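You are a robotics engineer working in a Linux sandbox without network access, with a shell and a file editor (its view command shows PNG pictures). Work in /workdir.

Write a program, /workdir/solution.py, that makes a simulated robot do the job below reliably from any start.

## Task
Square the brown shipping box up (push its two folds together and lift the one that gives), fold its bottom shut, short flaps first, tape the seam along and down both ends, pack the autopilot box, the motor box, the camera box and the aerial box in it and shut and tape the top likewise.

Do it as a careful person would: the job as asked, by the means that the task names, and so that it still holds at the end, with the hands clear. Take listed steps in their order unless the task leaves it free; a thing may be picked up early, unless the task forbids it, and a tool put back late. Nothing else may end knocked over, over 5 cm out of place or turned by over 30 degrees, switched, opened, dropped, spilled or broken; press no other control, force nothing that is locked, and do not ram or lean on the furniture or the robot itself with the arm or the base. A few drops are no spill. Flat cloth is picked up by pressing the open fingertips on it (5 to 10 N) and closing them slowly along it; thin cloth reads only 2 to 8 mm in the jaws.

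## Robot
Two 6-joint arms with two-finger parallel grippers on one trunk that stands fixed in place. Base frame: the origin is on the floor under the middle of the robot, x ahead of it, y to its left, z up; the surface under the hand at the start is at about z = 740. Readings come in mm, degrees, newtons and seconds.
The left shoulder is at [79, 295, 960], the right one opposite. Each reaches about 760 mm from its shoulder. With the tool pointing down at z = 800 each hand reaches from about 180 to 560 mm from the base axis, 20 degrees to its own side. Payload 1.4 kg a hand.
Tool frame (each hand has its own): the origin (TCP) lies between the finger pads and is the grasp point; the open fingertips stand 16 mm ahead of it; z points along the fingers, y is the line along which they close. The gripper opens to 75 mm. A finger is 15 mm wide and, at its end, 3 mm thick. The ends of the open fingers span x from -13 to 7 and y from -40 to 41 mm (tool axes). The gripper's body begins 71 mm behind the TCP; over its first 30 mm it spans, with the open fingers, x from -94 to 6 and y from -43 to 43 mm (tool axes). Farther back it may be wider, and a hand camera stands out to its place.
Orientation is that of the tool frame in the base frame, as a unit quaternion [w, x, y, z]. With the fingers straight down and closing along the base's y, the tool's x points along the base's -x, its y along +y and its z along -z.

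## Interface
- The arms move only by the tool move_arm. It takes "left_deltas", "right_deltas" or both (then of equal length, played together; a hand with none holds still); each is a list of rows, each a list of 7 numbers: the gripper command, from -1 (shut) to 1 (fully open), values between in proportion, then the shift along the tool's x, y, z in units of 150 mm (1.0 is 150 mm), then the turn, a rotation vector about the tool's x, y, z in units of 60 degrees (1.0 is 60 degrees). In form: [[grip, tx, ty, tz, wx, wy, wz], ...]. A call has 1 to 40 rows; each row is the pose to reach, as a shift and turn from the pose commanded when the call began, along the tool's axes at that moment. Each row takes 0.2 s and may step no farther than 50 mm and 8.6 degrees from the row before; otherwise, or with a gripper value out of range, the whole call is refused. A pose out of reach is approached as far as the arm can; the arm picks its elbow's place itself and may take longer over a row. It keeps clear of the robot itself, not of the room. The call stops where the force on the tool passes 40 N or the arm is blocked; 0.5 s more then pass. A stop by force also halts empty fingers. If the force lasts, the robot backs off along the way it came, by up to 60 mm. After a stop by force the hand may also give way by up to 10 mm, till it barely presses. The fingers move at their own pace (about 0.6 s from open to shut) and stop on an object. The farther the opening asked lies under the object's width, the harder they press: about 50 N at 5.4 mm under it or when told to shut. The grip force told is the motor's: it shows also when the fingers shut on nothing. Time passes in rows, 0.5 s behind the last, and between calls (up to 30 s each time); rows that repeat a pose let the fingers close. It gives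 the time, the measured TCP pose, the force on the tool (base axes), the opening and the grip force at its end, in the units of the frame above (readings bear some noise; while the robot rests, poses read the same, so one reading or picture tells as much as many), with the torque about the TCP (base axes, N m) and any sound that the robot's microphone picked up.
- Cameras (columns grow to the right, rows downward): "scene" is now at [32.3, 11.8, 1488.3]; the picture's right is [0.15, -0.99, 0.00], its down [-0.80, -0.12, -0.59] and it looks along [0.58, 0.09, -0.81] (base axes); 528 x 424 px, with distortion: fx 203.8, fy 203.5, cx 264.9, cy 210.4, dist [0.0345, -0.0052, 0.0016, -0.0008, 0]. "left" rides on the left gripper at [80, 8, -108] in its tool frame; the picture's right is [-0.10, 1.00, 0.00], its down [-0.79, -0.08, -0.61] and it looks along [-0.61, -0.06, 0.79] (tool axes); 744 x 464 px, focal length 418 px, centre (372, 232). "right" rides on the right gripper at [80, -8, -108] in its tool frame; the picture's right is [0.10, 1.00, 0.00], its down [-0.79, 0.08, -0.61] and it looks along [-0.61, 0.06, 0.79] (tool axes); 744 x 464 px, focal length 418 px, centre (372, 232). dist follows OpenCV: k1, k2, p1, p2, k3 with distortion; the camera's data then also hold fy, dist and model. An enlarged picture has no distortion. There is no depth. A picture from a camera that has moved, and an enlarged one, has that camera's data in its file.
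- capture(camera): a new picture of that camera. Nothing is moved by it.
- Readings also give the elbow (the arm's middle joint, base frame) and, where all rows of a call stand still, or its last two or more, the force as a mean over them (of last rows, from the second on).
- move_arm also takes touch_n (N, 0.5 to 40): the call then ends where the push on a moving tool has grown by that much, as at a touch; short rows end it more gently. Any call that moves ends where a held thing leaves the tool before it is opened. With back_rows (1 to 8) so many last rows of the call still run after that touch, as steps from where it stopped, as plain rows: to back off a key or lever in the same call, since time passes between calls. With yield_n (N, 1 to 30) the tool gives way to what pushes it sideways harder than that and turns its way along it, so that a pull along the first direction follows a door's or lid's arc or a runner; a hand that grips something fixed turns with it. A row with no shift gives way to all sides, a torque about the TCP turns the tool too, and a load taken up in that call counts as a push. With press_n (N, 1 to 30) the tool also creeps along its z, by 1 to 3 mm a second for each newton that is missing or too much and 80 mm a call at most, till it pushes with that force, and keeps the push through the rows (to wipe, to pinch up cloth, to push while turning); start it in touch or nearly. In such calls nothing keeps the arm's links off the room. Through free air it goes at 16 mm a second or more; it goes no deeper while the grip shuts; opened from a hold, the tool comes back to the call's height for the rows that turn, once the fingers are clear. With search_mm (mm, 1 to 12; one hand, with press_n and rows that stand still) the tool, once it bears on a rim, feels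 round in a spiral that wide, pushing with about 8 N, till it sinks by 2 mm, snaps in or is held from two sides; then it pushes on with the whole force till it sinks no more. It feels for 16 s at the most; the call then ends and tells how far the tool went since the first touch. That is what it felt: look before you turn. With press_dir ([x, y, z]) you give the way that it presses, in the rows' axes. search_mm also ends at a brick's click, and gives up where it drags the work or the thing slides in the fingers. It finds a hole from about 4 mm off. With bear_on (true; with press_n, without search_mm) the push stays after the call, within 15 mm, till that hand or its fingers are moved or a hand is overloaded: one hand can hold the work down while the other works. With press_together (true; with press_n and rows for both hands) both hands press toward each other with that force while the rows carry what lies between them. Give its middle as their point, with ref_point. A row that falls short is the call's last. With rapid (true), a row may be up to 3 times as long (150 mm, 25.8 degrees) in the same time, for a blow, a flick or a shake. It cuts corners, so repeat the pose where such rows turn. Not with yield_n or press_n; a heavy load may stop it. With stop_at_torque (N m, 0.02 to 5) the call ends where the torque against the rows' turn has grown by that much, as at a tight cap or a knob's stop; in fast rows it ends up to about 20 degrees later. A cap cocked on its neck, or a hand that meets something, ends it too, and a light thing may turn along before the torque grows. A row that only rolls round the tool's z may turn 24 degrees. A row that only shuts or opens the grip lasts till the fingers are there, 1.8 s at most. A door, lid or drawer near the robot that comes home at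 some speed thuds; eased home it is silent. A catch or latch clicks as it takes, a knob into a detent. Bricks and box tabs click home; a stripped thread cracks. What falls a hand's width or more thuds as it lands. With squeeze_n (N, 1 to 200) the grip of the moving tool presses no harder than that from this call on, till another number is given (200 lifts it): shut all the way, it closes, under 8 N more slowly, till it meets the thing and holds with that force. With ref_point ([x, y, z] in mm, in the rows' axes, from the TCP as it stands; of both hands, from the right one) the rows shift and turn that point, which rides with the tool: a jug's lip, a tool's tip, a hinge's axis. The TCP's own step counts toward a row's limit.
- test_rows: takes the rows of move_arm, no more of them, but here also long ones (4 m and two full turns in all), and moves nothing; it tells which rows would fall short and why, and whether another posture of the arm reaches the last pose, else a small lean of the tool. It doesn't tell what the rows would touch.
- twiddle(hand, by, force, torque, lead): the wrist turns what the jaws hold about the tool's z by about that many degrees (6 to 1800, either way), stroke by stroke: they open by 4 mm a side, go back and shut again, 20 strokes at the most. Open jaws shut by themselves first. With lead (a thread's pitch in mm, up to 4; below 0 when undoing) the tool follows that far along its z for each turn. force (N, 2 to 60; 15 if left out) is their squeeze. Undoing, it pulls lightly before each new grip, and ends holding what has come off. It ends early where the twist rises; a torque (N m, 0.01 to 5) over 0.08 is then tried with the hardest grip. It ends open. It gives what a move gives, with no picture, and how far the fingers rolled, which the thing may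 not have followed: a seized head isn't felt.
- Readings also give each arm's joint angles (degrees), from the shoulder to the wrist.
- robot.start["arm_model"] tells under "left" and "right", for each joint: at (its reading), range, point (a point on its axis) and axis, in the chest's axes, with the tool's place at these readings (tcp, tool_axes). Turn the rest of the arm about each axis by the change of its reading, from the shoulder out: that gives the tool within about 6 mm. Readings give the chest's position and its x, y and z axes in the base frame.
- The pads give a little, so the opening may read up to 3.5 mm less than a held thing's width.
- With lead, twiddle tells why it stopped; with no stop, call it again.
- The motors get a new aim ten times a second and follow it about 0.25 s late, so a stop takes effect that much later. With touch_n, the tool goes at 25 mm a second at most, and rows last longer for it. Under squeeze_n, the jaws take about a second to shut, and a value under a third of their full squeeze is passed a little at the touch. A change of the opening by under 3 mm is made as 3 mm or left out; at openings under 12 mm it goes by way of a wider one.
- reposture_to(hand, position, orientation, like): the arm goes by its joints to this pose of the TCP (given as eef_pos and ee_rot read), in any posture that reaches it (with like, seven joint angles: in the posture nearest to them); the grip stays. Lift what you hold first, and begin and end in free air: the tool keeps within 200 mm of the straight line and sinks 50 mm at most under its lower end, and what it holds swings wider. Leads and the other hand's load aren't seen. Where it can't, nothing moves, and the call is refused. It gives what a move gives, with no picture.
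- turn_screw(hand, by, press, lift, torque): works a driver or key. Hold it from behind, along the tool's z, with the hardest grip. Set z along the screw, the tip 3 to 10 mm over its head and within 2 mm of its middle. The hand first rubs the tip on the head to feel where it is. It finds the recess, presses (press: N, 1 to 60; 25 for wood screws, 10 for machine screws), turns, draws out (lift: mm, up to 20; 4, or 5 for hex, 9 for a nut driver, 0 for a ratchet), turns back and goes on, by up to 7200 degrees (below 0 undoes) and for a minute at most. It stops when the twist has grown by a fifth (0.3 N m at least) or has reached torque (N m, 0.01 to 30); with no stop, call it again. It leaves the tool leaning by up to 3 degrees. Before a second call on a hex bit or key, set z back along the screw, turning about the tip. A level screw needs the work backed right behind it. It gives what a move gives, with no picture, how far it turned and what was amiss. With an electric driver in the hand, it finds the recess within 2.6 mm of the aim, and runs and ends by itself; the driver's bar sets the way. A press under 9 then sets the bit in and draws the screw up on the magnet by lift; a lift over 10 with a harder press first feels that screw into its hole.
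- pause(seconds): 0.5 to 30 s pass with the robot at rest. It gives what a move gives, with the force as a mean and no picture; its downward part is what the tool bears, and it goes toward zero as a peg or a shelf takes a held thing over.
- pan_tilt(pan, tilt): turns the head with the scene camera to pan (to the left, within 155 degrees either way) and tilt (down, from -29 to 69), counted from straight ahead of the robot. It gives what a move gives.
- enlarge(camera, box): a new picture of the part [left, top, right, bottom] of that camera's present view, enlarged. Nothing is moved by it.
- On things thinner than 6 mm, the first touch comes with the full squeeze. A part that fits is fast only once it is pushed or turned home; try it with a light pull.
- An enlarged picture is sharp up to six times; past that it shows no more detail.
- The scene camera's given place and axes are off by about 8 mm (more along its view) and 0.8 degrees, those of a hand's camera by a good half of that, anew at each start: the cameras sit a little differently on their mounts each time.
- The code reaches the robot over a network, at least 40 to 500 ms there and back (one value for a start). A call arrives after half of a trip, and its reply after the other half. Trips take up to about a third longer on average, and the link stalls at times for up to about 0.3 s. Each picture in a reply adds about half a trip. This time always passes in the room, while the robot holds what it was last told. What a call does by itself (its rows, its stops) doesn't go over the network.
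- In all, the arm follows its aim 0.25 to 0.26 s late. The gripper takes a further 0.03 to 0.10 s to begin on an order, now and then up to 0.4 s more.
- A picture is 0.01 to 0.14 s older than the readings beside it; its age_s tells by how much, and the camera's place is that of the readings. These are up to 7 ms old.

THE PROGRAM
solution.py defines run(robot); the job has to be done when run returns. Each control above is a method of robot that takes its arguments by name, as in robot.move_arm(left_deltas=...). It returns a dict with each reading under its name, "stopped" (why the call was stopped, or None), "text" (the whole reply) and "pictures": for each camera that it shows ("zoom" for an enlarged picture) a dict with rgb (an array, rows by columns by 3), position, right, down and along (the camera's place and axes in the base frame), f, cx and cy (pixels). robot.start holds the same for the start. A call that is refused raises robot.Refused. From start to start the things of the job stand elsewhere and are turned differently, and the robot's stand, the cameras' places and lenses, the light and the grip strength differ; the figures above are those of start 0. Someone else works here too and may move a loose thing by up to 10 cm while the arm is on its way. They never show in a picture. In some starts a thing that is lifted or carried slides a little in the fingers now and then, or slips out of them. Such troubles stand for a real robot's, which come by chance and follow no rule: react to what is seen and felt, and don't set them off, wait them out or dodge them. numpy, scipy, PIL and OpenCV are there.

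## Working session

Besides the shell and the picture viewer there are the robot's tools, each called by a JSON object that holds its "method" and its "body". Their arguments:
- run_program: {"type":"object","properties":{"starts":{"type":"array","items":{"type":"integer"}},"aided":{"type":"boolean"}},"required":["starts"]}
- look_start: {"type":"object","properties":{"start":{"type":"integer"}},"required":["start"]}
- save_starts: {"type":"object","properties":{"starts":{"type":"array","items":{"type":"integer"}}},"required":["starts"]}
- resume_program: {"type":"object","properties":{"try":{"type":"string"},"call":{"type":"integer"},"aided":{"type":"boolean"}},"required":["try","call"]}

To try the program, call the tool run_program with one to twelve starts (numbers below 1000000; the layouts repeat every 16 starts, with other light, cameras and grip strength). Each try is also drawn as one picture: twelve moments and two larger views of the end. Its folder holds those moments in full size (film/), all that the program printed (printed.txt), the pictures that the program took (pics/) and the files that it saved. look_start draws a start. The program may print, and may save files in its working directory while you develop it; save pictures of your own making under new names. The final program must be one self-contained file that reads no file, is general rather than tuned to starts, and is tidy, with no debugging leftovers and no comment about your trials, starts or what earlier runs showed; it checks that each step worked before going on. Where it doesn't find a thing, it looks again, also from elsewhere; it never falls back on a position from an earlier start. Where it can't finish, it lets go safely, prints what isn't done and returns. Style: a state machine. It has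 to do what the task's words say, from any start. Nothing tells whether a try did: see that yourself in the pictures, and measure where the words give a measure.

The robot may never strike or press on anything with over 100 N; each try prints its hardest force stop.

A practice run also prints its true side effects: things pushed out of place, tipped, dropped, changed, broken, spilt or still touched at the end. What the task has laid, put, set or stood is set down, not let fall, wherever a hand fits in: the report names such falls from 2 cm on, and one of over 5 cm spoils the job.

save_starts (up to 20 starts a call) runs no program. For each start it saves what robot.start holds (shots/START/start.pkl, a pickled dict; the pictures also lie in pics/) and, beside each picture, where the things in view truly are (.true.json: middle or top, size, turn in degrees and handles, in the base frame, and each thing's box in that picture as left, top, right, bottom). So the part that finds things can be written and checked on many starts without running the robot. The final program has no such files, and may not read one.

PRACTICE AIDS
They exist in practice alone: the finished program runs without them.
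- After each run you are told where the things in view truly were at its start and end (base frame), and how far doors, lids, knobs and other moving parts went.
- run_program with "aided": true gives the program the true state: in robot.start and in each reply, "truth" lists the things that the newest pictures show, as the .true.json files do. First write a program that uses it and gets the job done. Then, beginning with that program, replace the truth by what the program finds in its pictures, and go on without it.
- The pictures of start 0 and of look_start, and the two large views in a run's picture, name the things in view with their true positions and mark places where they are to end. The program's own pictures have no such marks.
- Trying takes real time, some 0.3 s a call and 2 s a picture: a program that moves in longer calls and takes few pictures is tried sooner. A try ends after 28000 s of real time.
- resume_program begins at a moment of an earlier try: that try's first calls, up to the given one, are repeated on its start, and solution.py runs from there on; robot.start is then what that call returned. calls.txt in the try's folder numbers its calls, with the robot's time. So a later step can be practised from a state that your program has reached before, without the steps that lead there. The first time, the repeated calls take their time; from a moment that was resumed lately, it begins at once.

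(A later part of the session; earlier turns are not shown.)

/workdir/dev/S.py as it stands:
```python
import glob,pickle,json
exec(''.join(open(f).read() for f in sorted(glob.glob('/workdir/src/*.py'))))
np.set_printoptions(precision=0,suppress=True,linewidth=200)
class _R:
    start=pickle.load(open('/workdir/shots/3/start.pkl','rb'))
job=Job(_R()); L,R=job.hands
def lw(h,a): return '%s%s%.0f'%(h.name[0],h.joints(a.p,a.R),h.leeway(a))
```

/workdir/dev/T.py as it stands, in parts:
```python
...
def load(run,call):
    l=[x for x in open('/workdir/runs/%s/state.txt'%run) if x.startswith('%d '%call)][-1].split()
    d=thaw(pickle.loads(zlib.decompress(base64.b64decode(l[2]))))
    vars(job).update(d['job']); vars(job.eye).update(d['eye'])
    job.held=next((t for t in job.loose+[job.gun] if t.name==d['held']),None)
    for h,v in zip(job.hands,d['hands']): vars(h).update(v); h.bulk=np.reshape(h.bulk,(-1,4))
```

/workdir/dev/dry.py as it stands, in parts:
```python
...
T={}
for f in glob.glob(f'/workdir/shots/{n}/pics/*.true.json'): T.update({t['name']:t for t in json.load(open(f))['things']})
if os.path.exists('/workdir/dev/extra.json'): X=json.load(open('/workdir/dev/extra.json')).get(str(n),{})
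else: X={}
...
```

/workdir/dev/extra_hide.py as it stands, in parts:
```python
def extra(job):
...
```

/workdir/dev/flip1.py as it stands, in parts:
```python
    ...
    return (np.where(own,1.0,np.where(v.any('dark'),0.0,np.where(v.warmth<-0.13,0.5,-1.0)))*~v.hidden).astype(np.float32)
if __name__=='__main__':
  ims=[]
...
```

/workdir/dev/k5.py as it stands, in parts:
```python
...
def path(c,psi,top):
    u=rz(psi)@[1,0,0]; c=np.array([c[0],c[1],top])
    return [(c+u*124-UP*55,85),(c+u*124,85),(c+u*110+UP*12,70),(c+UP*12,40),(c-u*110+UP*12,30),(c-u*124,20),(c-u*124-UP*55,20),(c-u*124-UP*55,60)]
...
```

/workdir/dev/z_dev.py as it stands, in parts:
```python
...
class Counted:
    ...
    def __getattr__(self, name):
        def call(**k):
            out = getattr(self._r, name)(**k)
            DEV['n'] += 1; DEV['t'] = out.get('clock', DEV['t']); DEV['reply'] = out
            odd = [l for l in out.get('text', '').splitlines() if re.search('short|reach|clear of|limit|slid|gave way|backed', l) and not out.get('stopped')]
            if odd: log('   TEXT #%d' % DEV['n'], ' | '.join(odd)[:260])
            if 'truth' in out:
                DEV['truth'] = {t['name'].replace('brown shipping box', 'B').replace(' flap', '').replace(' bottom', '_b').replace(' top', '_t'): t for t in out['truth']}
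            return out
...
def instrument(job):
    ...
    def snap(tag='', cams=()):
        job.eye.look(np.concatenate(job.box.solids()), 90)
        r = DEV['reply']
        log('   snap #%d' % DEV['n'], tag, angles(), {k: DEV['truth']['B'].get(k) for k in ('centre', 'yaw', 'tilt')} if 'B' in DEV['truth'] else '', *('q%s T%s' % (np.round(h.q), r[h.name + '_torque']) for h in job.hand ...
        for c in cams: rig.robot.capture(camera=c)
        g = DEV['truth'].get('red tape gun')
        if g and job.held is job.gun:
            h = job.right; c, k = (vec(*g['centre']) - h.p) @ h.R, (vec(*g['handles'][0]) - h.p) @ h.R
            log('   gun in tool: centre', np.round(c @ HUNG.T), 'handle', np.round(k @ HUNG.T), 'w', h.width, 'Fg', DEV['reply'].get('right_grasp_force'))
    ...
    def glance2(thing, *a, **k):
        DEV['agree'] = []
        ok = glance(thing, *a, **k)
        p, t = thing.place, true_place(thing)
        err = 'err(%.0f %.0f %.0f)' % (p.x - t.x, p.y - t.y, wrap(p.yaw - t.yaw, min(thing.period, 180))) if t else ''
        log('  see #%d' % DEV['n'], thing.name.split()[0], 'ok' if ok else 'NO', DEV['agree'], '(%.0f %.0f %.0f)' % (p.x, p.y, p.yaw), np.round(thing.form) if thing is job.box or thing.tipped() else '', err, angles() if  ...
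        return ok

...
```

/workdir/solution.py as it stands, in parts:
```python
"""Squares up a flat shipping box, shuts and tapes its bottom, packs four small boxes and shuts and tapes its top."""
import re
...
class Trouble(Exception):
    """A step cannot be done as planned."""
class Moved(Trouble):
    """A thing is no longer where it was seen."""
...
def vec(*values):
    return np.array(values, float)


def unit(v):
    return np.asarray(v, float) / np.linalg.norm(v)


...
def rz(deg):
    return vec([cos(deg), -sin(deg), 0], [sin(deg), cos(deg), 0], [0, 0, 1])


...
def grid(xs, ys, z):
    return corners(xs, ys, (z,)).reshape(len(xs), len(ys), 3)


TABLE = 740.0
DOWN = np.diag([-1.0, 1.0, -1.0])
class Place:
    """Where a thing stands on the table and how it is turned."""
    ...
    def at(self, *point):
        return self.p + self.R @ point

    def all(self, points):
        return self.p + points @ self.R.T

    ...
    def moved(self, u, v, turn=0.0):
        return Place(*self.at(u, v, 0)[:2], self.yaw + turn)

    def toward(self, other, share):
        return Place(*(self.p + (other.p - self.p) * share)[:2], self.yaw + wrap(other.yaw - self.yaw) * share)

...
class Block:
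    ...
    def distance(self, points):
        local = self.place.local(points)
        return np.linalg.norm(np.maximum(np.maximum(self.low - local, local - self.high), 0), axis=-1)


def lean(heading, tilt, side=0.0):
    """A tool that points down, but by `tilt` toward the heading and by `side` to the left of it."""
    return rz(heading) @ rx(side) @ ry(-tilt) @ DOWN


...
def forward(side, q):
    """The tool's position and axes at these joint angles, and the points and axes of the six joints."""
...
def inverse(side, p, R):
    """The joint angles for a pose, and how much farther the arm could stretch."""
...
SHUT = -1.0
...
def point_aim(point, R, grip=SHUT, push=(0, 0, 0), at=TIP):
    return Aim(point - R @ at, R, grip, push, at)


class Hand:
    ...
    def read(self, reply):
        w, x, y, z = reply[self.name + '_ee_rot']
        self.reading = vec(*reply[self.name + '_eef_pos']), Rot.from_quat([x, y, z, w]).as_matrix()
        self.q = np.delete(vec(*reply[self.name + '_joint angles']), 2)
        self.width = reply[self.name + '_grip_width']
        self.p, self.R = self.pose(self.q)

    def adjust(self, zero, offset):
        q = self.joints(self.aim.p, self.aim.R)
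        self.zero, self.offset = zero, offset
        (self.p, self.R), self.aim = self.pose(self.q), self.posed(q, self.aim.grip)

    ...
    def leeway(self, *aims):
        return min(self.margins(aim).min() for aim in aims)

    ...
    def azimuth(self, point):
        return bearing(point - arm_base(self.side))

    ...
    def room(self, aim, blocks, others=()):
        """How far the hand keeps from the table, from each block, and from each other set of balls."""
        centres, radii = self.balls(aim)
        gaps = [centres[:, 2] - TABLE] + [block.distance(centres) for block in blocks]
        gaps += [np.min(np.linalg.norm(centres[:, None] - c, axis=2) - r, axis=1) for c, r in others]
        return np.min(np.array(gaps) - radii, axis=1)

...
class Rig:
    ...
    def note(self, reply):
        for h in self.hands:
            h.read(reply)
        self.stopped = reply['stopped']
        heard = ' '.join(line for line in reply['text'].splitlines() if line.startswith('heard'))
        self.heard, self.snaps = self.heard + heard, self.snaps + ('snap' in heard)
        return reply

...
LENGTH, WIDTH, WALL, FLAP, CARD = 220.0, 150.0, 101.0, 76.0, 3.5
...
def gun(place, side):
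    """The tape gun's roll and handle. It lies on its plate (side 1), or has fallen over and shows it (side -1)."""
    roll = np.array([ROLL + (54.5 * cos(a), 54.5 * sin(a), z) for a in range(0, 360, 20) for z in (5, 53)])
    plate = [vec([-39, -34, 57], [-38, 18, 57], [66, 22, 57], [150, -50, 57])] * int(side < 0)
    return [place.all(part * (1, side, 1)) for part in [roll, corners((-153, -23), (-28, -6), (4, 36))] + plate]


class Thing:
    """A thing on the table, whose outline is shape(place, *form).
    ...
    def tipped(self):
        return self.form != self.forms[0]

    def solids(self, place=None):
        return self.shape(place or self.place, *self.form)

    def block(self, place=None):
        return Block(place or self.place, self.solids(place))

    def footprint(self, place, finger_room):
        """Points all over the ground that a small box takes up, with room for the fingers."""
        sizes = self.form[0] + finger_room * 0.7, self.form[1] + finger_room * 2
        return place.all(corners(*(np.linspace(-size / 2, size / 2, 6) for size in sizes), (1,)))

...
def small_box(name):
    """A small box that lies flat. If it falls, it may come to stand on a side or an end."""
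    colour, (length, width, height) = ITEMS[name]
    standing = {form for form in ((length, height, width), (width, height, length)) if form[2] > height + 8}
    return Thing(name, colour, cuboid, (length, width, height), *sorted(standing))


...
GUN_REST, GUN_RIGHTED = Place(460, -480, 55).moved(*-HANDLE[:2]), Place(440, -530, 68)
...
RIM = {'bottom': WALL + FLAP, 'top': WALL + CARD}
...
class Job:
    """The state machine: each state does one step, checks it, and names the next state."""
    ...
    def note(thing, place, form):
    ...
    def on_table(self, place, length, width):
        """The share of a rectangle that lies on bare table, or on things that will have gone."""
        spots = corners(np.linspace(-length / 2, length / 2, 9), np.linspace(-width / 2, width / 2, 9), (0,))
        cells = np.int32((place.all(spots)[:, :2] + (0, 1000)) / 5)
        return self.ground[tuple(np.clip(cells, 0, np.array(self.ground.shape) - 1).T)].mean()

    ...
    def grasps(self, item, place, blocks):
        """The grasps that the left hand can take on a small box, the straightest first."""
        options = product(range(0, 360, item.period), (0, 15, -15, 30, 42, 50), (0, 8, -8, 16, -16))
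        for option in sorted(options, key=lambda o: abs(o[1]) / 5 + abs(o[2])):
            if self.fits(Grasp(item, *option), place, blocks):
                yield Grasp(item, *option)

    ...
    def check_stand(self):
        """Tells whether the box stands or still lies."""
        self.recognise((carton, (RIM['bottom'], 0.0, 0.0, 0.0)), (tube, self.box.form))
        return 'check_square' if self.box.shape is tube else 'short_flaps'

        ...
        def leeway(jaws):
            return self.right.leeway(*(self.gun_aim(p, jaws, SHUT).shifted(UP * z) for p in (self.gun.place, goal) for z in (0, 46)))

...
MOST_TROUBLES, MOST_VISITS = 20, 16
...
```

```bash
cd /workdir; nproc; sed -n 582,588p solution.py; cat > dev/mc.py <<'EOF'
"""mc.py N [layouts] : Monte Carlo of the logistics of clear + pack (no motion), with moves and slips"""
import sys, glob, pickle, json, time, os
from multiprocessing import Pool
exec(''.join(open(f).read() for f in sorted(glob.glob(os.environ.get('SRC', '/workdir/src') + '/*.py'))))
log = snap = lambda *a: None
EDGES = [(315,525),(215,325),(185,340),(250,485),(235,485),(220,490),(175,350),(325,490),(265,525),(265,325),(225,485),(250,390),(175,525),(310,485),(280,380),(300,485)]
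X = json.load(open('/workdir/dev/extra.json')) if os.path.exists('/workdir/dev/extra.json') else {}
V = os.environ.get('V')
class _R:
    start = pickle.load(open('/workdir/shots/3/start.pkl', 'rb'))
    class Refused(Exception): pass

def trial(arg):
    n, seed = arg
    rng = np.random.default_rng(seed * 100 + n); t0 = time.process_time()
    T = {}
    for f in glob.glob(f'/workdir/shots/{n}/pics/*.true.json'): T.update({t['name']: t for t in json.load(open(f))['things']})
    def true(k):
        if k in X.get(str(n), {}): return Place(*X[str(n)][k])
        if k in T: return Place(*T[k]['centre'][:2], T[k]['yaw'])
        return Place(*{'brown shipping box': (420, -313 if n == 1 else -130, 0), 'red tape gun': (500, -600 if n in (2, 11, 14) else -470, 0)}[k])
    job = Job(_R()); ex, ey = EDGES[n] + rng.normal(size=2) * 8
    for h in job.hands:
        z = rng.normal(size=6) * (.6, .6, .6, 3, 2.3, 1.8); a = vec(400, 300 * h.side, 800)
        h.adjust(z, a - forward(h.side, inverse(h.side, a, DOWN)[0] + z)[0])
    job.box.place, job.gun.place = true('brown shipping box'), true('red tape gun')
    W = {}
    for it in job.loose:
        w = small_box(it.name); w.place = true(it.name + ' box'); W[it.name] = w; it.place = w.place
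    c = grid(range(0, 1000, 5), range(-1000, 1000, 5), TABLE)
    job.ground = ((c[..., 0] > ex) & (c[..., 0] < ex + 690) & (c[..., 1] < ey) & (c[..., 1] > ey - 1200) & ~((c[..., 0] > (565 if n == 6 else 700)) & (c[..., 1] < -20))).astype(np.uint8)
    x = max((458, 468, 448), key=lambda x: round(job.on_table(Place(x, -125, -90), 400, 284), 2))
    job.station = Place(x, -50, -90); job.packing = max(Place(390, 15, -90), Place(398, 22, -90), key=lambda p: job.on_table(p, 227, 157))
    no = lambda *a, **k: True
    job.travel = job.park = job.stand_aside = job.rig.do = job.rig.go = job.rig.settle = job.approach = job.let_go = no
    story = []
    def say(*a): story.append(' '.join(str(x) for x in a))
    def P(p): return '(%.0f %.0f %.0f)' % (p.x, p.y, p.yaw)
    def noise(p, s=3): return p.moved(*rng.normal(size=3) * (s, s, s * .6))
    def free(w, p, m=4):
        f = w.footprint(p, 0)
        return job.on_table(p, w.form[0] + 10, w.form[1] + 10) == 1 and job.box.block().distance(f).min() > m and all(
            o.block().distance(f).min() > m and w.block(p).distance(o.footprint(o.place, 0)).min() > m for o in W.values() if o is not w)
    def locate(t, loose=()):
        if t.name in W: job.note(t, noise(W[t.name].place), W[t.name].form)
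        t.doubt = ()
        return t.place
    job.locate = locate
    picks = [0]; move_at = set(rng.integers(0, 9, size=int(os.environ.get('MOVES', 1)))); slips = [int(rng.random() < .5) * 2]
    def sight(item):
        item.misses, item.doubt = item.misses + 1, item.forms; picks[0] += 1; w = W[item.name]
        if picks[0] - 1 in move_at:
            for k in range(50):
                p = Place(*(w.place.p + rz(rng.uniform(0, 360)) @ (rng.uniform(50, 100), 0, 0))[:2], w.place.yaw + rng.normal() * 10)
                if free(w, p, 10) and np.hypot(p.x, p.y) < 760:
                    w.place = p; say('MOVED', item.name, P(p)); raise Moved('moved')
        return item.place
    job.sight = sight
    def slip(item, to):
        w = W[item.name]
        if slips[0] and rng.random() < .25:
            for k in range(50):
                form = w.form; w.form = w.forms[0] if rng.random() < .7 else w.forms[rng.integers(len(w.forms))]
                p = noise(w.place.toward(to, rng.random()), 18)
                if free(w, p):
                    slips[0] -= 1; w.place = p; job.held = None; say('SLIP', item.name, P(p), w.form); raise Trouble('slip')
                w.form = form
    def pick(item, grasp):
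        sight(item); job.held, item.misses = item, 0
        if sys._getframe(1).f_code.co_name == 'pack':
            slip(item, job.packing); say('packed', item.name); del W[item.name]; job.loose.remove(item); job.held = None; raise StopIteration
    def put(item, grasp, place):
        slip(item, place); say(sys._getframe(2).f_code.co_name, item.name, P(item.place), '>', P(place))
        W[item.name].place, W[item.name].form = noise(place, 4), item.forms[0]; item.place, job.held = place, None
    job.pick, job.put, job.fallen_in = pick, put, lambda it: False
    fetch0 = job.fetch
    def fetch(item, *a):
        was = item.place; ok = fetch0(item, *a)
        if ok: W[item.name].place = noise(item.place, 7); say('fetch', item.name, P(was), '>', P(item.place))
        return ok
    job.fetch = fetch
    visits, troubles, state, last = Counter(), 0, 'clear', ''
    while state != 'short_flaps' and troubles < 8 and visits[state] < MOST_VISITS:
        visits[state] += 1
        try: state = getattr(job, state)()
        except StopIteration: pass
        except Trouble as t:
            troubles, last = troubles + 1, str(t)
            if last not in ('slip', 'moved'): say('!!', last)
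        if state == 'drag':
            state = 'pack'; job.box = Thing('shipping box', 'brown', carton, (RIM['top'], 0., 0., 0.)); job.box.place = noise(job.packing, 6); job.gun.place = GUN_REST
    return n, seed, state == 'short_flaps', state, visits['clear'], visits['pack'], time.process_time() - t0, story, {k: P(w.place) + str(w.form if w.tipped() else '') for k, w in W.items()}, (round(ex), round(ey))

if __name__ == '__main__':
    if ':' in sys.argv[1]:
        for a in sys.argv[1:]:
            r = trial(tuple(map(int, a.split(':')))); print(r[:7], r[9], *r[7], r[8], sep='\n  ')
    else:
        lay = [int(a) for a in sys.argv[2:]] or range(16); first = int(os.environ.get('FROM', 0))
        with Pool(os.cpu_count()) as pool: out = pool.map(trial, [(n, s) for n in lay for s in range(first, first + int(sys.argv[1]))], 1)
        for n in lay:
            o = [r for r in out if r[0] == n]
            print(n, 'fail %d/%d' % (sum(not r[2] for r in o), len(o)), 'clear %.1f max %d' % (np.mean([r[4] for r in o]), max(r[4] for r in o)), 'pack %.1f max %d' % (np.mean([r[5] for r in o]), max(r[5] for r in o)), 'cpu %.0f' % np.mean([r[6] for r in o]),
                  ' '.join('%d:%d%s' % (n, r[1], r[3][0]) for r in o if not r[2]))
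        print('total fail', sum(not r[2] for r in out), 'of', len(out))
EOF
export OMP_NUM_THREADS=1 OPENBLAS_NUM_THREADS=1; time python3 dev/mc.py 9:0 9:1
```

```text
2
    colour, (length, width, height) = ITEMS[name]
    standing = {form for form in ((length, height, width), (width, height, length)) if form[2] > height + 8}
    return Thing(name, colour, cuboid, (length, width, height), *sorted(standing))


# ---------------------------------------------------------------- pictures

(9, 0, True, 'short_flaps', 6, 5, 0.6221202209999999)
  (259, 327)
  <genexpr> aerial (366 171 6) > (300 260 -90)
  <genexpr> autopilot (618 50 26) > (380 260 -90)
  MOVED camera (390 10 -117)
  <genexpr> camera (390 10 -116) > (460 260 -90)
  <genexpr> motor (474 -28 -92) > (540 260 -90)
  packed autopilot
  packed motor
  packed camera
  packed aerial
  {}
(9, 1, True, 'short_flaps', 5, 9, 1.201228688)
  (272, 334)
  <genexpr> aerial (366 171 10) > (320 260 -90)
  <genexpr> autopilot (617 56 30) > (410 260 -90)
  <genexpr> camera (330 6 -122) > (500 260 -90)
  <genexpr> motor (467 -26 -91) > (590 260 0)
  packed autopilot
  pack motor (583 261 -4) > (400 260 -90)
  MOVED motor (393 182 -86)
  pack motor (394 185 -83) > (400 260 -90)
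  packed motor
  packed camera
  packed aerial
  {}
real	0m2.436s
user	0m2.264s
sys	0m0.097s
```

```bash
cd /workdir; export OMP_NUM_THREADS=1 OPENBLAS_NUM_THREADS=1; time timeout 570 python3 dev/mc.py 25
```

```text
0 fail 1/25 clear 4.3 max 10 pack 9.0 max 13 cpu 3 0:10p
1 fail 2/25 clear 6.0 max 8 pack 6.9 max 16 cpu 2 1:14p 1:17p
2 fail 2/25 clear 6.0 max 16 pack 6.6 max 9 cpu 1 2:9p 2:18c
3 fail 0/25 clear 4.4 max 5 pack 7.2 max 11 cpu 1 
4 fail 0/25 clear 3.3 max 5 pack 6.8 max 10 cpu 1 
5 fail 0/25 clear 3.6 max 6 pack 7.0 max 12 cpu 2 
6 fail 0/25 clear 5.9 max 7 pack 6.4 max 10 cpu 1 
7 fail 0/25 clear 4.2 max 6 pack 8.1 max 11 cpu 2 
8 fail 0/25 clear 2.1 max 3 pack 7.8 max 13 cpu 1 
9 fail 2/25 clear 5.9 max 8 pack 7.7 max 16 cpu 3 9:2p 9:17p
10 fail 0/25 clear 4.5 max 6 pack 6.3 max 9 cpu 1 
11 fail 0/25 clear 5.5 max 7 pack 6.6 max 12 cpu 1 
12 fail 0/25 clear 2.2 max 4 pack 7.0 max 11 cpu 1 
13 fail 0/25 clear 4.2 max 5 pack 8.5 max 11 cpu 4 
14 fail 0/25 clear 5.2 max 7 pack 6.9 max 11 cpu 1 
15 fail 1/25 clear 4.7 max 9 pack 7.6 max 12 cpu 2 15:17c
total fail 8 of 400
real	5m21.729s
user	10m34.556s
sys	0m0.410s
```

```bash
cd /workdir; export OMP_NUM_THREADS=1 OPENBLAS_NUM_THREADS=1; python3 dev/mc.py 0:10 1:14 1:17 2:9 2:18 9:2 9:17 15:17 | uniq -c | sed 's/^ *1  //; s/<genexpr>/shift/' | cut -c1-170
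```

```text
      1 (0, 10, False, 'pack', 10, 7, 7.678652476)
 (312, 521)
 shift autopilot (523 155 -160) > (400 260 -90)
 MOVED camera (721 50 45)
      5   !! the camera box cannot be moved out of the way
 fetch camera (722 50 46) > (619 89 46)
 shift camera (618 81 43) > (400 350 -90)
 packed autopilot
 pack motor (717 251 122) > (400 245 90)
 packed motor
 packed camera
 SLIP aerial (463 283 -193) (36, 30, 85)
 pack aerial (462 281 -196) > (390 260 90)
 SLIP aerial (372 184 31) (85, 36, 30)
 {'aerial': '(372 184 31)'}
      1 (1, 14, False, 'pack', 6, 8, 9.504446614)
 (215, 332)
 MOVED aerial (577 131 -122)
 shift aerial (580 130 -119) > (280 260 -90)
 shift camera (405 36 128) > (360 260 -90)
 shift autopilot (305 17 -76) > (450 260 -90)
 shift motor (240 -87 -97) > (540 245 0)
 packed autopilot
 SLIP motor (449 151 -22) (53, 40, 53)
      6   !! the motor box cannot be reached
 {'motor': '(449 151 -22)(53, 40, 53)', 'camera': '(361 259 -94)', 'aerial': '(282 267 -88)'}
      1 (1, 17, False, 'pack', 7, 16, 15.920296277000002)
 (219, 328)
 MOVED aerial (654 57 -135)
 shift camera (405 36 125) > (280 260 -90)
 shift autopilot (312 15 -74) > (370 260 -90)
 shift motor (247 -95 -95) > (450 260 0)
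 fetch aerial (656 56 -133) > (591 83 -133)
 shift aerial (573 73 -131) > (550 260 -90)
 fetch autopilot (362 252 -90) > (351 183 -90)
 pack autopilot (363 166 -91) > (630 155 0)
 pack autopilot (633 148 -3) > (630 155 0)
 pack autopilot (628 159 1) > (630 155 0)
 pack autopilot (625 151 -0) > (630 155 0)
 pack autopilot (626 151 0) > (630 155 0)
 pack autopilot (624 154 -1) > (630 155 0)
 pack autopilot (625 164 -2) > (630 155 0)
 pack autopilot (627 146 2) > (630 155 0)
 pack autopilot (628 147 1) > (630 155 0)
 pack autopilot (636 163 0) > (630 155 0)
 pack autopilot (625 155 -3) > (630 155 0)
 pack autopilot (635 155 -1) > (630 155 0)
 pack autopilot (628 162 2) > (630 155 0)
 pack autopilot (627 153 0) > (630 155 0)
 pack autopilot (632 148 4) > (630 155 0)
 {'autopilot': '(636 155 -1)', 'motor': '(452 265 0)', 'camera': '(285 266 -88)', 'aerial': '(547 261 -89)'}
      1 (2, 9, False, 'pack', 5, 8, 4.732763259000002)
 (187, 341)
 SLIP motor (263 233 -95) (53, 53, 40)
 shift autopilot (479 141 -4) > (350 275 90)
 shift aerial (538 49 -146) > (430 245 -90)
 shift camera (387 -78 31) > (520 260 -90)
 SLIP autopilot (351 157 -1) (95, 54, 30)
      6   !! the autopilot box cannot be reached
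 {'autopilot': '(351 157 -1)', 'motor': '(263 233 -95)', 'camera': '(522 255 -93)', 'aerial': '(438 242 -90)'}
      1 (2, 18, False, 'clear', 16, 0, 6.241509189000006)
 (189, 331)
 shift motor (326 155 22) > (280 260 -90)
 MOVED autopilot (449 227 -14)
 SLIP aerial (555 189 -153) (85, 36, 30)
 shift aerial (555 187 -154) > (560 245 180)
 fetch camera (382 -78 32) > (336 -25 32)
 fetch camera (342 -10 35) > (294 42 35)
 fetch camera (299 44 36) > (252 95 36)
 fetch camera (235 88 34) > (248 157 34)
 fetch camera (253 157 28) > (264 87 28)
 fetch camera (260 100 35) > (236 166 35)
 fetch camera (227 169 34) > (297 177 34)
 fetch camera (295 179 29) > (263 117 29)
 fetch camera (260 128 31) > (306 182 31)
 fetch camera (315 176 37) > (245 177 37)
 fetch camera (239 171 40) > (250 101 40)
 shift camera (250 105 36) > (350 200 0)
 {'autopilot': '(449 227 -14)', 'motor': '(275 259 -87)', 'camera': '(344 193 0)', 'aerial': '(560 241 176)'}
      1 (9, 2, False, 'pack', 7, 7, 8.852307664000001)
 (262, 322)
 shift aerial (364 168 7) > (310 260 -90)
 SLIP camera (442 193 -87) (65, 35, 45)
 shift camera (443 191 -90) > (390 245 -90)
 shift motor (468 -26 -92) > (480 260 -90)
 SLIP autopilot (631 102 10) (95, 54, 30)
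 shift autopilot (629 101 9) > (610 200 0)
 pack autopilot (610 204 -7) > (520 155 -90)
 MOVED autopilot (501 87 -89)
      5   !! the autopilot box cannot be reached
 {'autopilot': '(501 87 -89)', 'motor': '(478 263 -91)', 'camera': '(391 241 -91)', 'aerial': '(314 267 -88)'}
      1 (9, 17, False, 'pack', 6, 16, 14.398437122000004)
 (269, 329)
 MOVED aerial (373 226 12)
 shift camera (333 13 -121) > (470 260 -90)
 shift motor (474 -25 -94) > (560 260 0)
 fetch autopilot (620 56 28) > (556 84 28)
 shift autopilot (553 80 28) > (670 155 0)
 pack autopilot (667 153 -0) > (660 170 0)
 pack autopilot (671 168 1) > (660 170 0)
 pack autopilot (655 166 -4) > (660 170 0)
 pack autopilot (660 172 -4) > (660 170 0)
 pack autopilot (657 168 4) > (660 170 0)
 pack autopilot (662 163 3) > (660 170 0)
 pack autopilot (663 162 -3) > (660 170 0)
 pack autopilot (664 178 0) > (660 170 0)
 pack autopilot (658 172 3) > (660 170 0)
 pack autopilot (654 170 -1) > (660 170 0)
 pack autopilot (655 173 -5) > (660 170 0)
 pack autopilot (666 173 3) > (660 170 0)
 pack autopilot (662 169 2) > (660 170 0)
 pack autopilot (667 168 1) > (660 170 0)
 pack autopilot (662 177 1) > (660 170 0)
 pack autopilot (658 171 3) > (660 170 0)
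 {'autopilot': '(657 170 1)', 'motor': '(561 257 -1)', 'camera': '(473 259 -91)', 'aerial': '(373 226 12)'}
      1 (15, 17, False, 'clear', 9, 0, 8.937671002000002)
 (308, 507)
 shift autopilot (485 142 -45) > (400 230 -90)
 MOVED camera (714 84 70)
      7   !! the camera box cannot be moved out of the way
 {'autopilot': '(404 234 -90)', 'motor': '(442 344 -57)', 'camera': '(714 84 70)', 'aerial': '(656 183 163)'}
```

```bash
cd /workdir; sed -n 1514,1577p solution.py; cat > /tmp/t.py <<'EOF'
exec(open('/workdir/dev/S.py').read())
c = grid(range(0, 1000, 5), range(-1000, 1000, 5), TABLE)
def setup(edge, items, box, packing=False):
    ex,ey=edge
    job.ground = ((c[..., 0] > ex) & (c[..., 0] < ex + 690) & (c[..., 1] < ey) & (c[..., 1] > ey - 1200) & ~((c[..., 0] > 700) & (c[..., 1] < -20))).astype(np.uint8)
    job.station=Place(458,-50,-90); job.packing=Place(390,15,-90); job.gun.place=GUN_REST
    job.box=Thing('shipping box', 'brown', carton, (RIM['top'], 0., 0., 0.)) if packing else Thing('shipping box', 'brown', tube, (2.0, FLAP))
    job.box.place=Place(*box); job.loose=[]
    for k,p in items.items():
        t=small_box(k); t.place=Place(*p); job.loose.append(t)
    return job.loose[0]
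def why(item):
    h, blocks, top = L, job.blocks(item), item.form[2]
    print(item.name,'grasps',len(list(job.grasps(item,item.place,blocks))),'alone',len(list(job.grasps(item,item.place,[]))),'with box',len(list(job.grasps(item,item.place,blocks[:1]))))
    for length, turn in product((70, 110), (0, 25, -25, 50, -50, 90, -90, 135, -135, 180)):
        way = rz(h.azimuth(item.place.p) + turn) @ (-length, 0, 0)
        path = [Place(*(item.place.p + way * share)[:2], item.place.yaw) for share in (0.25, 0.5, 0.75, 1)]
        outlines = np.concatenate([item.solids(place)[0] for place in path])
        a=[round(block.distance(outlines).min()) for block in blocks]; b=job.on_table(path[-1], 110, 110); g=next(job.grasps(item, path[-1], blocks), None)
        if min(a)>6:
            best=[]
            for tilt, roll in product((10, 25, 40, 50, 58), (0, -90)):
                def tip(place, share, z):
                    point = place.at(0, 0, top + z) + way * share - 6 * unit(way)
                    return point_aim(point, lean(h.azimuth(point), tilt) @ rz(roll), SHUT)
                aims = [tip(item.place, share, z) for share in (0, 1) for z in (0, 40)]
                best.append((round(h.leeway(*aims)),round(min(h.room(aim, blocks).min() for aim in aims))))
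            print(' ',length,turn,a,round(b,2),bool(g),best)
why(setup((308,507),{'camera':(714,84,70),'autopilot':(404,234,-90),'motor':(442,344,-57),'aerial':(656,183,163)},(523,-105,-96)))
why(setup((187,341),{'autopilot':(351,157,-1),'motor':(263,233,-95),'camera':(522,255,-93),'aerial':(438,242,-90)},(390,15,-90),1))
why(setup((262,322),{'autopilot':(501,87,-89),'motor':(478,263,-91),'camera':(391,241,-91),'aerial':(314,267,-88)},(390,15,-90),1))
EOF
python3 /tmp/t.py | cut -c1-200
```

```text
    def on_flap(self, place, side, angle, spot, tilt, grip, press=0.0):
        """The left jaws across a long flap that is turned in by an angle, at a spot along it and off its hinge."""
        turn = place.R @ rx(side * angle)
        point = place.at(0, 75 * side, self.box.form[0] - 0.5) + turn @ (spot[0], 0, spot[1])
        return Aim(point, turn @ lean(0, tilt), grip, -UP * press)

    def slide(self, goal):
        """Slides and turns the standing box by its right long flap."""
        h, rig, start, angle = self.left, self.rig, self.box.place, self.box.form[2]

        def pinch(tilt, share, grip, out=0.0, up=0.0):
            return {h: self.on_flap(start.toward(goal, share), -1, angle, (-30, 56 + out), tilt, grip).shifted(UP * up)}

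        above = 42, 22 + 60 * abs(sin(angle))
        tilt = self.choose((40, 46, 52, 58, 34), lambda tilt: [pinch(tilt, s, SHUT, *z) for s in (0, 1) for z in ((), above)])
        pinch = partial(pinch, tilt)
        self.approach(self.box, pinch(0, gap(50), *above))
        rig.do(pinch(0, gap(50), 42), Leg(pinch(0, gap(50)), step=20))
        rig.settle(h, tries=2)
        rig.do(Leg(pinch(0, SHUT), rows=4), *(Leg(pinch(share, SHUT, 2), step=15) for share in (0.3, 0.6, 1)), pinch(1, SHUT))
        rig.settle(h, tries=2)
        rig.do(Leg(pinch(1, gap(46)), rows=3), pinch(1, gap(46), 42), pinch(1, gap(46), *above))
        self.box.place = goal

    def bring_home(self, loose=()):
        """Tells whether the box stands where both hands reach its flaps, and slides it there if not."""
        home = STANDING if self.end == 'bottom' else self.packing
        if self.find_box(loose).near(home, 42, 14):
            return True
        self.slide(home)
        return False

    def spread(self):
        """Bends the long flaps out a little, against each other: one that leans in would stop the short flaps."""
        if not self.bring_home():
            return 'spread'
        place, rim = self.box.place, self.box.form[0]

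        def push(angle, force=0.0, up=0.0):
            aims = {}
            for h in self.hands:
                outward = -h.side * place.R[:, 1]
                tip = place.at(0, 0, rim + 58 * cos(angle) + up) + outward * (69 + 58 * sin(angle))
                aims[h] = point_aim(tip, lean(bearing(place.R[:, 0] * h.side) + 20 * h.side, 42), SHUT, outward * force)
            return aims

        self.approach(self.box, push(-15, up=50))
        self.rig.do(Leg(push(-15), step=20), Leg(push(0), step=10), Leg(push(14, 2.5), step=6))
        self.rig.wait(3)
        self.rig.do(Leg(push(-10), step=15), push(-15, up=50))
        return 'short_flaps' if self.end == 'bottom' else 'pack'

    def swivel(self):
        """Brings the box to where both hands can work along its seam."""
        if self.box.form[2] > 80:
            return 'hold'
        unsure = tuple(10 * (5 < angle < 38) for angle in self.box.form[2:])
        if self.find_box((0, 0) + unsure).near(self.taping[self.end], 16, 6):
            return 'long_flaps'
        self.slide(self.taping[self.end])
        return 'swivel'

    # ------------------------------------------------------------ folding the flaps

camera grasps 0 alone 0 with box 0
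  70 0 [73, 430, 211, 249, 25] 1.0 False [(-34, 35), (-25, 35), (-20, 36), (-12, 34), (-7, 36), (0, 32), (1, 24), (7, 22), (7, 4), (10, 14)]
  70 25 [46, 401, 216, 271, 34] 1.0 False [(-34, 35), (-25, 35), (-20, 36), (-12, 34), (-7, 36), (0, 32), (1, 24), (7, 22), (7, 4), (11, 14)]
  70 50 [19, 378, 236, 301, 40] 1.0 False [(-33, 35), (-25, 35), (-20, 36), (-12, 34), (-7, 36), (0, 31), (1, 24), (7, 21), (7, 4), (11, 13)]
  70 -90 [91, 454, 277, 288, 22] 1.0 False [(-33, 35), (-25, 31), (-20, 36), (-12, 24), (-6, 21), (1, 17), (2, 1), (7, 11), (7, -9), (11, 5)]
  70 135 [52, 401, 292, 327, 51] 0.86 False [(-42, 35), (-33, 35), (-28, 36), (-20, 34), (-15, 36), (-8, 31), (-7, 24), (-1, 21), (-2, 4), (2, 13)]
  70 -135 [87, 451, 291, 317, 37] 1.0 False [(-42, 35), (-33, 35), (-28, 36), (-20, 34), (-15, 24), (-8, 32), (-7, 3), (-1, 24), (-2, -8), (2, 14)]
  70 180 [76, 440, 298, 327, 47] 1.0 False [(-45, 35), (-37, 35), (-32, 36), (-24, 34), (-19, 36), (-12, 32), (-11, 24), (-5, 23), (-5, 4), (-1, 15)]
  110 0 [73, 429, 171, 216, 24] 1.0 True [(-34, 35), (-25, 35), (-20, 36), (-12, 34), (-7, 36), (0, 32), (1, 24), (7, 23), (7, 4), (10, 15)]
  110 25 [37, 383, 181, 253, 37] 1.0 False [(-34, 35), (-25, 35), (-20, 36), (-12, 34), (-7, 36), (0, 32), (1, 24), (7, 22), (7, 4), (11, 14)]
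  110 -90 [101, 464, 278, 282, 20] 1.0 False [(-34, 35), (-26, 35), (-21, 36), (-12, 28), (-7, 21), (0, 22), (1, -1), (6, 18), (6, -12), (10, 15)]
  110 135 [52, 382, 299, 337, 61] 0.58 False [(-48, 35), (-39, 35), (-34, 36), (-26, 34), (-21, 36), (-14, 31), (-13, 24), (-7, 21), (-8, 4), (-4, 13)]
  110 -135 [95, 460, 298, 321, 42] 1.0 False [(-48, 35), (-39, 35), (-34, 36), (-26, 34), (-21, 20), (-14, 32), (-13, -6), (-7, 25), (-8, -26), (-4, 17)]
  110 180 [79, 443, 308, 336, 55] 0.99 False [(-53, 35), (-45, 35), (-40, 36), (-31, 34), (-26, 36), (-19, 32), (-19, 24), (-13, 23), (-13, 4), (-9, 15)]
autopilot grasps 0 alone 25 with box 0
autopilot grasps 0 alone 26 with box 0
  70 -90 [17, 378, 39, 87, 165] 1.0 True [(6, -28), (14, -29), (19, -28), (27, -29), (33, -48), (33, -29), (41, -48), (33, -29), (43, -48), (32, -29)]
  70 135 [14, 297, 119, 112, 181] 1.0 False [(-3, -29), (6, -29), (11, -29), (19, -29), (24, -48), (31, -44), (32, -48), (32, -44), (38, -48), (31, -48)]
  70 -135 [26, 368, 86, 103, 178] 1.0 True [(-3, -28), (6, -29), (11, -28), (19, -29), (24, -48), (31, -29), (32, -48), (32, -29), (38, -48), (31, -29)]
  70 180 [24, 338, 110, 112, 184] 1.0 True [(-6, -28), (3, -29), (8, -29), (16, -29), (21, -48), (28, -29), (29, -48), (32, -29), (35, -48), (31, -29)]
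  110 -90 [22, 387, 17, 87, 166] 1.0 True [(4, -28), (13, -29), (18, -28), (26, -29), (31, -48), (33, -29), (40, -48), (32, -29), (43, -48), (32, -29)]
  110 135 [17, 261, 128, 122, 189] 1.0 False [(-9, -29), (0, -29), (5, -29), (13, -29), (18, -48), (25, -44), (26, -48), (32, -44), (32, -48), (31, -44)]
  110 -135 [36, 372, 87, 108, 185] 1.0 True [(-9, -28), (0, -29), (5, -28), (13, -29), (18, -48), (25, -29), (26, -48), (32, -29), (32, -48), (31, -29)]
  110 180 [33, 330, 114, 121, 194] 1.0 True [(-14, -28), (-5, -29), (0, -28), (8, -29), (13, -48), (20, -29), (21, -48), (27, -29), (27, -48), (30, -29)]
```

```bash
cd /workdir; grep -h -A1 "\.put:" runs/09[2-5]*/log.txt runs/10[0-7]*/log.txt 2>/dev/null | grep "\.put:" | awk '{$2="";$3=""; print}' | cut -c1-110 | head -70; sed -n 355,397p solution.py; sed -n 442,503p solution.py
```

```text
.put:1202   L[280 264 798] e[0 0 1] r0 F[1 -3 -1] w35
.put:1203   L[279 266 745] e[-1 2 1] r0 F[-1 -1 3] w35
.put:1206   L[281 265 798] e[1 1 1] r0 F[0 1 -2] w60
.put:1202   L[301 335 805] e[1 -1 2] r1 F[-1 1 2] w53
.put:1203   L[300 389 796] e[0 1 20] r6 F[2 -4 7] w53
.put:1206   L[301 335 800] e[1 -1 -2] r1 F[-1 1 0] w62
.put:1202   L[362 276 808] e[2 0 3] r0 F[-2 -1 1] w49
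.put:1203   L[361 224 780] e[1 0 2] r1 F[-1 -1 1] w49
.put:1206   L[361 276 805] e[1 0 0] r0 F[-1 -2 1] w61
.put:1202   L[431 351 799] e[1 0 5] r1 F[-4 3 1] w35
.put:1203   L[431 404 771] e[1 0 4] r0 F[-4 2 3] w35
.put:1206   L[430 350 793] e[0 -1 -1] r1 F[-4 3 1] w44
.put:1202   L[279 398 798] e[-1 3 2] r1 F[1 -1 1] w35
.put:1203   L[279 399 745] e[-1 4 1] r1 F[1 0 1] w35
.put:1206   L[280 398 798] e[0 3 2] r0 F[-1 0 -1] w60
.put:1202   L[360 413 798] e[0 3 2] r1 F[-1 0 1] w53
.put:1203   L[360 413 745] e[0 3 1] r1 F[0 0 3] w53
.put:1206   L[359 411 795] e[-1 1 -1] r1 F[-1 0 -2] w75
.put:1202   L[362 367 848] e[2 -3 4] r1 F[-1 1 0] w53
.put:1203   L[370 416 830] e[10 -1 24] r4 F[-4 -2 11] w53
.put:1206   L[361 369 844] e[1 -1 0] r0 F[0 1 -2] w75
.put:1202   L[461 289 803] e[1 1 1] r1 F[-1 -1 1] w50
.put:1203   L[468 251 786] e[8 10 22] r2 F[-4 3 10] w49
.put:1206   L[461 290 803] e[1 1 1] r1 F[-3 -2 0] w75
.put:1202   L[393 232 801] e[1 2 -1] r1 F[0 0 -1] w39
.put:1203   L[440 230 776] e[2 0 1] r1 F[-1 0 1] w39
.put:1206   L[393 229 804] e[1 -1 2] r0 F[1 1 -2] w56
.put:1202   L[282 218 815] e[2 -1 2] r0 F[-2 2 1] w45
.put:1203   L[280 265 794] e[0 -1 18] r3 F[-4 -2 9] w45
.put:1206   L[281 218 812] e[1 0 -1] r0 F[0 1 -1] w69
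.put:1202   L[289 292 809] e[-1 0 1] r0 F[-2 -2 0] w35
.put:1203   L[289 246 783] e[-1 -2 2] r1 F[0 0 2] w35
.put:1206   L[289 292 806] e[-1 -1 -2] r1 F[0 0 -2] w51
.put:1234   L[620 156 804] e[4 -2 8] r1 F[3 -1 0] w37
.put:1235   L[624 156 761] e[8 -2 16] r2 F[0 -1 1] w37
.put:1238   L[615 159 791] e[-1 1 -6] r1 F[-4 1 -1] w60
.put:1234   L[292 261 797] e[-4 1 1] r1 F[-3 2 0] w36
.put:1235   L[295 260 756] e[-1 0 11] r0 F[-1 1 10] w36
.put:1238   L[294 260 797] e[-1 0 0] r0 F[0 0 -2] w60
.put:1234   L[371 256 800] e[1 0 1] r0 F[4 -1 -1] w44
.put:1235   L[371 256 748] e[1 0 0] r0 F[-2 0 1] w44
.put:1238   L[370 256 799] e[0 0 -1] r0 F[0 0 -2] w68
.put:1234   L[460 261 795] e[0 1 -1] r0 F[2 0 -1] w53
.put:1235   L[461 261 746] e[1 1 2] r0 F[0 -1 1] w53
.put:1238   L[459 261 793] e[-1 1 -3] r0 F[-1 0 -2] w75
.put:1234   L[645 103 818] e[0 0 0] r0 F[-2 0 0] w25 STOP stopped in row 5 (left hand): the held thing left th
.put:1234   L[459 296 796] e[0 1 0] r0 F[-4 0 0] w53
.put:1235   L[460 297 746] e[1 1 2] r1 F[-1 -1 2] w53
.put:1238   L[457 297 794] e[-1 1 -2] r1 F[1 0 -2] w75
.put:1234   L[425 337 813] e[3 2 4] r1 F[1 0 -3] w54
.put:1235   L[423 337 759] e[1 2 1] r1 F[0 1 2] w54
.put:1238   L[423 337 810] e[0 2 0] r1 F[0 0 -2] w75
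.put:1234   L[401 257 797] e[1 1 0] r0 F[4 -1 -1] w53
.put:1235   L[401 256 745] e[1 0 1] r0 F[1 0 2] w53
.put:1238   L[400 257 796] e[0 1 -1] r0 F[0 -1 -1] w75
.put:1234   L[386 359 801] e[-2 -2 1] r1 F[2 0 -1] w46
.put:1235   L[388 360 751] e[1 -1 3] r1 F[0 0 1] w46
.put:1238   L[388 360 799] e[0 -1 -1] r1 F[0 0 -2] w68
.put:1234   L[415 259 809] e[4 -1 1] r1 F[3 0 -2] w54
.put:1235   L[412 261 757] e[1 1 1] r0 F[1 -1 2] w54
.put:1238   L[411 261 807] e[1 1 -1] r0 F[0 -1 -2] w75
.put:1234   L[390 255 797] e[0 -1 1] r0 F[2 1 -2] w35
.put:1235   L[392 256 747] e[2 0 2] r1 F[-1 0 1] w35
.put:1238   L[391 257 796] e[1 1 -1] r1 F[0 -1 -1] w60
.put:1234   L[279 397 797] e[-1 2 1] r1 F[-2 -1 1] w35
.put:1235   L[280 397 744] e[0 2 0] r1 F[0 0 2] w35
.put:1238   L[279 397 797] e[-1 2 1] r1 F[0 -1 -2] w60
.put:1234   L[360 412 797] e[0 2 1] r1 F[-3 -1 0] w53
.put:1235   L[360 413 747] e[0 3 3] r1 F[0 0 2] w53
.put:1238   L[360 412 795] e[0 2 -1] r0 F[0 -1 -2] w75

FELL_SHORT = re.compile(r'(left|right) hand out of reach.*?row (\d+).*?short by ([\d.]+) mm')


class Leg:
    """A stretch of motion: aims by hand, its least number of rows, its longest step, and whether the joints swing."""

    def __init__(self, aims, rows=1, step=40.0, swing=False):
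        self.aims, self.rows, self.step, self.swing = aims, rows, step, swing


class Rig:
    """Moves the two soft arms, feeding forward the forces, loads and joint friction that would bend them off."""

    def __init__(self, robot):
        self.robot, self.heard, self.snaps, self.stopped = robot, '', 0, None
        self.hands = Hand('left', LEFT, robot.start), Hand('right', RIGHT, robot.start)

    def go(self, *legs, **options):
        """Plays legs (a bare dict of aims is a plain leg). Tells whether they ran without a stop."""
        legs = [leg if isinstance(leg, Leg) else Leg(leg) for leg in legs]
        used = [h for h in self.hands if any(h in leg.aims for leg in legs)]
        now, plan = {h: h.aim for h in used}, {h: [] for h in used}
        for leg in legs:
            to = {h: h.reachable(leg.aims[h].after(now[h])) if h in leg.aims else now[h] for h in used}
            ways = {h: h.way(now[h], to[h], leg.swing) for h in used}
            n = max([leg.rows] + [int(np.linalg.norm(to[h].push - now[h].push) / 4 + 0.99) for h in used] +
                    [rows_needed([way(s) for s in np.linspace(0, 1, 9)], leg.step) for way in ways.values()])
            for h in used:
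                least = min(h.leeway(now[h]), 0.0) - 0.5
                for s in np.arange(1, n + 1) / n:
                    aim = h.reachable(Aim(*ways[h](s), at=to[h].at))
                    if h.leeway(aim) < least:
                        raise Trouble('the %s hand cannot reach %s' % (h.name, np.round(aim.p)))
                    wrench = now[h].wrench() * (1 - s) + to[h].wrench() * s
                    grip = now[h].grip if leg.swing and s < 0.5 else to[h].grip
                    plan[h].append((h.joints(aim.p, aim.R), wrench, grip, leg.swing and h in leg.aims))
            now = to
        rows = {h: self.commands(h, plan[h]) for h in used}
        for h in used:
            h.aim = now[h]
        return self.send(rows, options)

    def send(self, rows, options):
        """Sends rows, parting those that step too far. After a stop the hands aim where they are."""
        fine, last, self.heard = [], {h: h.sent for h in rows}, ''
        for row in zip(*rows.values()):
            row = dict(zip(rows, row))
            n = max(rows_needed([last[h], row[h]], 46.0) for h in rows)
            ways = {h: h.way(Aim(*last[h]), Aim(*row[h][:2], at=np.zeros(3))) for h in rows}
            fine += [{h: ways[h](k / n) + row[h][2:] for h in rows} for k in range(1, n + 1)]
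            last = {h: row[h][:2] for h in rows}
        while fine:
            part, deltas = fine[:self.at_once(fine)], {}
            for h in rows:
                p0, R0 = h.sent
                deltas[h.name + '_deltas'] = [
                    np.r_[grip, R0.T @ (p - p0) / 150, np.degrees(Rot.from_matrix(R0.T @ R).as_rotvec()) / 60].tolist()
                    for p, R, _, grip in (row[h] for row in part)]
            reply = self.note(self.robot.move_arm(**deltas, **options))
            if self.stopped:
                for h in self.hands:
                    h.rest(part[0][h][3] if h in rows else h.aim.grip, h.reading)
                return False
            short = {hand: (int(row), float(mm)) for hand, row, mm in FELL_SHORT.findall(reply['text'])}
            count = min([len(part)] + [row for row, _ in short.values()])
            for h in rows:
                (p, R, h.bend, grip), before = part[count - 1][h], part[count - 2][h][0] if count > 1 else h.sent[0]
                lacking = short.get(h.name, (0, 0.0))[1]
                h.sent = p + (before - p) * lacking / max(np.linalg.norm(before - p), lacking, 1e-6), R
                if any(mm > 8 for _, mm in short.values()):
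                    h.rest(grip, h.sent)
                    self.stopped = 'it would meet the robot'
            if self.stopped:
                return False
            fine = fine[count:]
        return True

    def note(self, reply):
        for h in self.hands:
            h.read(reply)
        self.stopped = reply['stopped']
        heard = ' '.join(line for line in reply['text'].splitlines() if line.startswith('heard'))
        self.heard, self.snaps = self.heard + heard, self.snaps + ('snap' in heard)
        return reply

    def resync(self, h):
        """Sends a free hand to its aim by an absolute order if it is far off: a stop leaves its command unknown."""
        if np.linalg.norm(h.error()) > 7 or Rot.from_matrix(h.R.T @ h.aim.R).magnitude() > np.radians(1.8):
            h.bias = np.zeros(6)
            p, R, _ = h.command(h.joints(h.aim.p, h.aim.R), np.zeros(6))
            with suppress(self.robot.Refused):
                self.note(self.robot.reposture_to(hand=h.name, position=p.tolist(), like=np.insert(h.q, 2, 0).tolist(),
                                                  orientation=np.roll(Rot.from_matrix(R).as_quat(), 1).tolist()))
                h.sent = p, R

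    def wait(self, seconds):
        self.note(self.robot.pause(seconds=seconds))

    def settle(self, *hands, within=2.0, tries=3):
        """Brings free hands onto their aims."""
        for _ in range(tries):
            off = [h for h in hands if np.linalg.norm(h.error()) > within]
            for h in off:
                h.correct()
```

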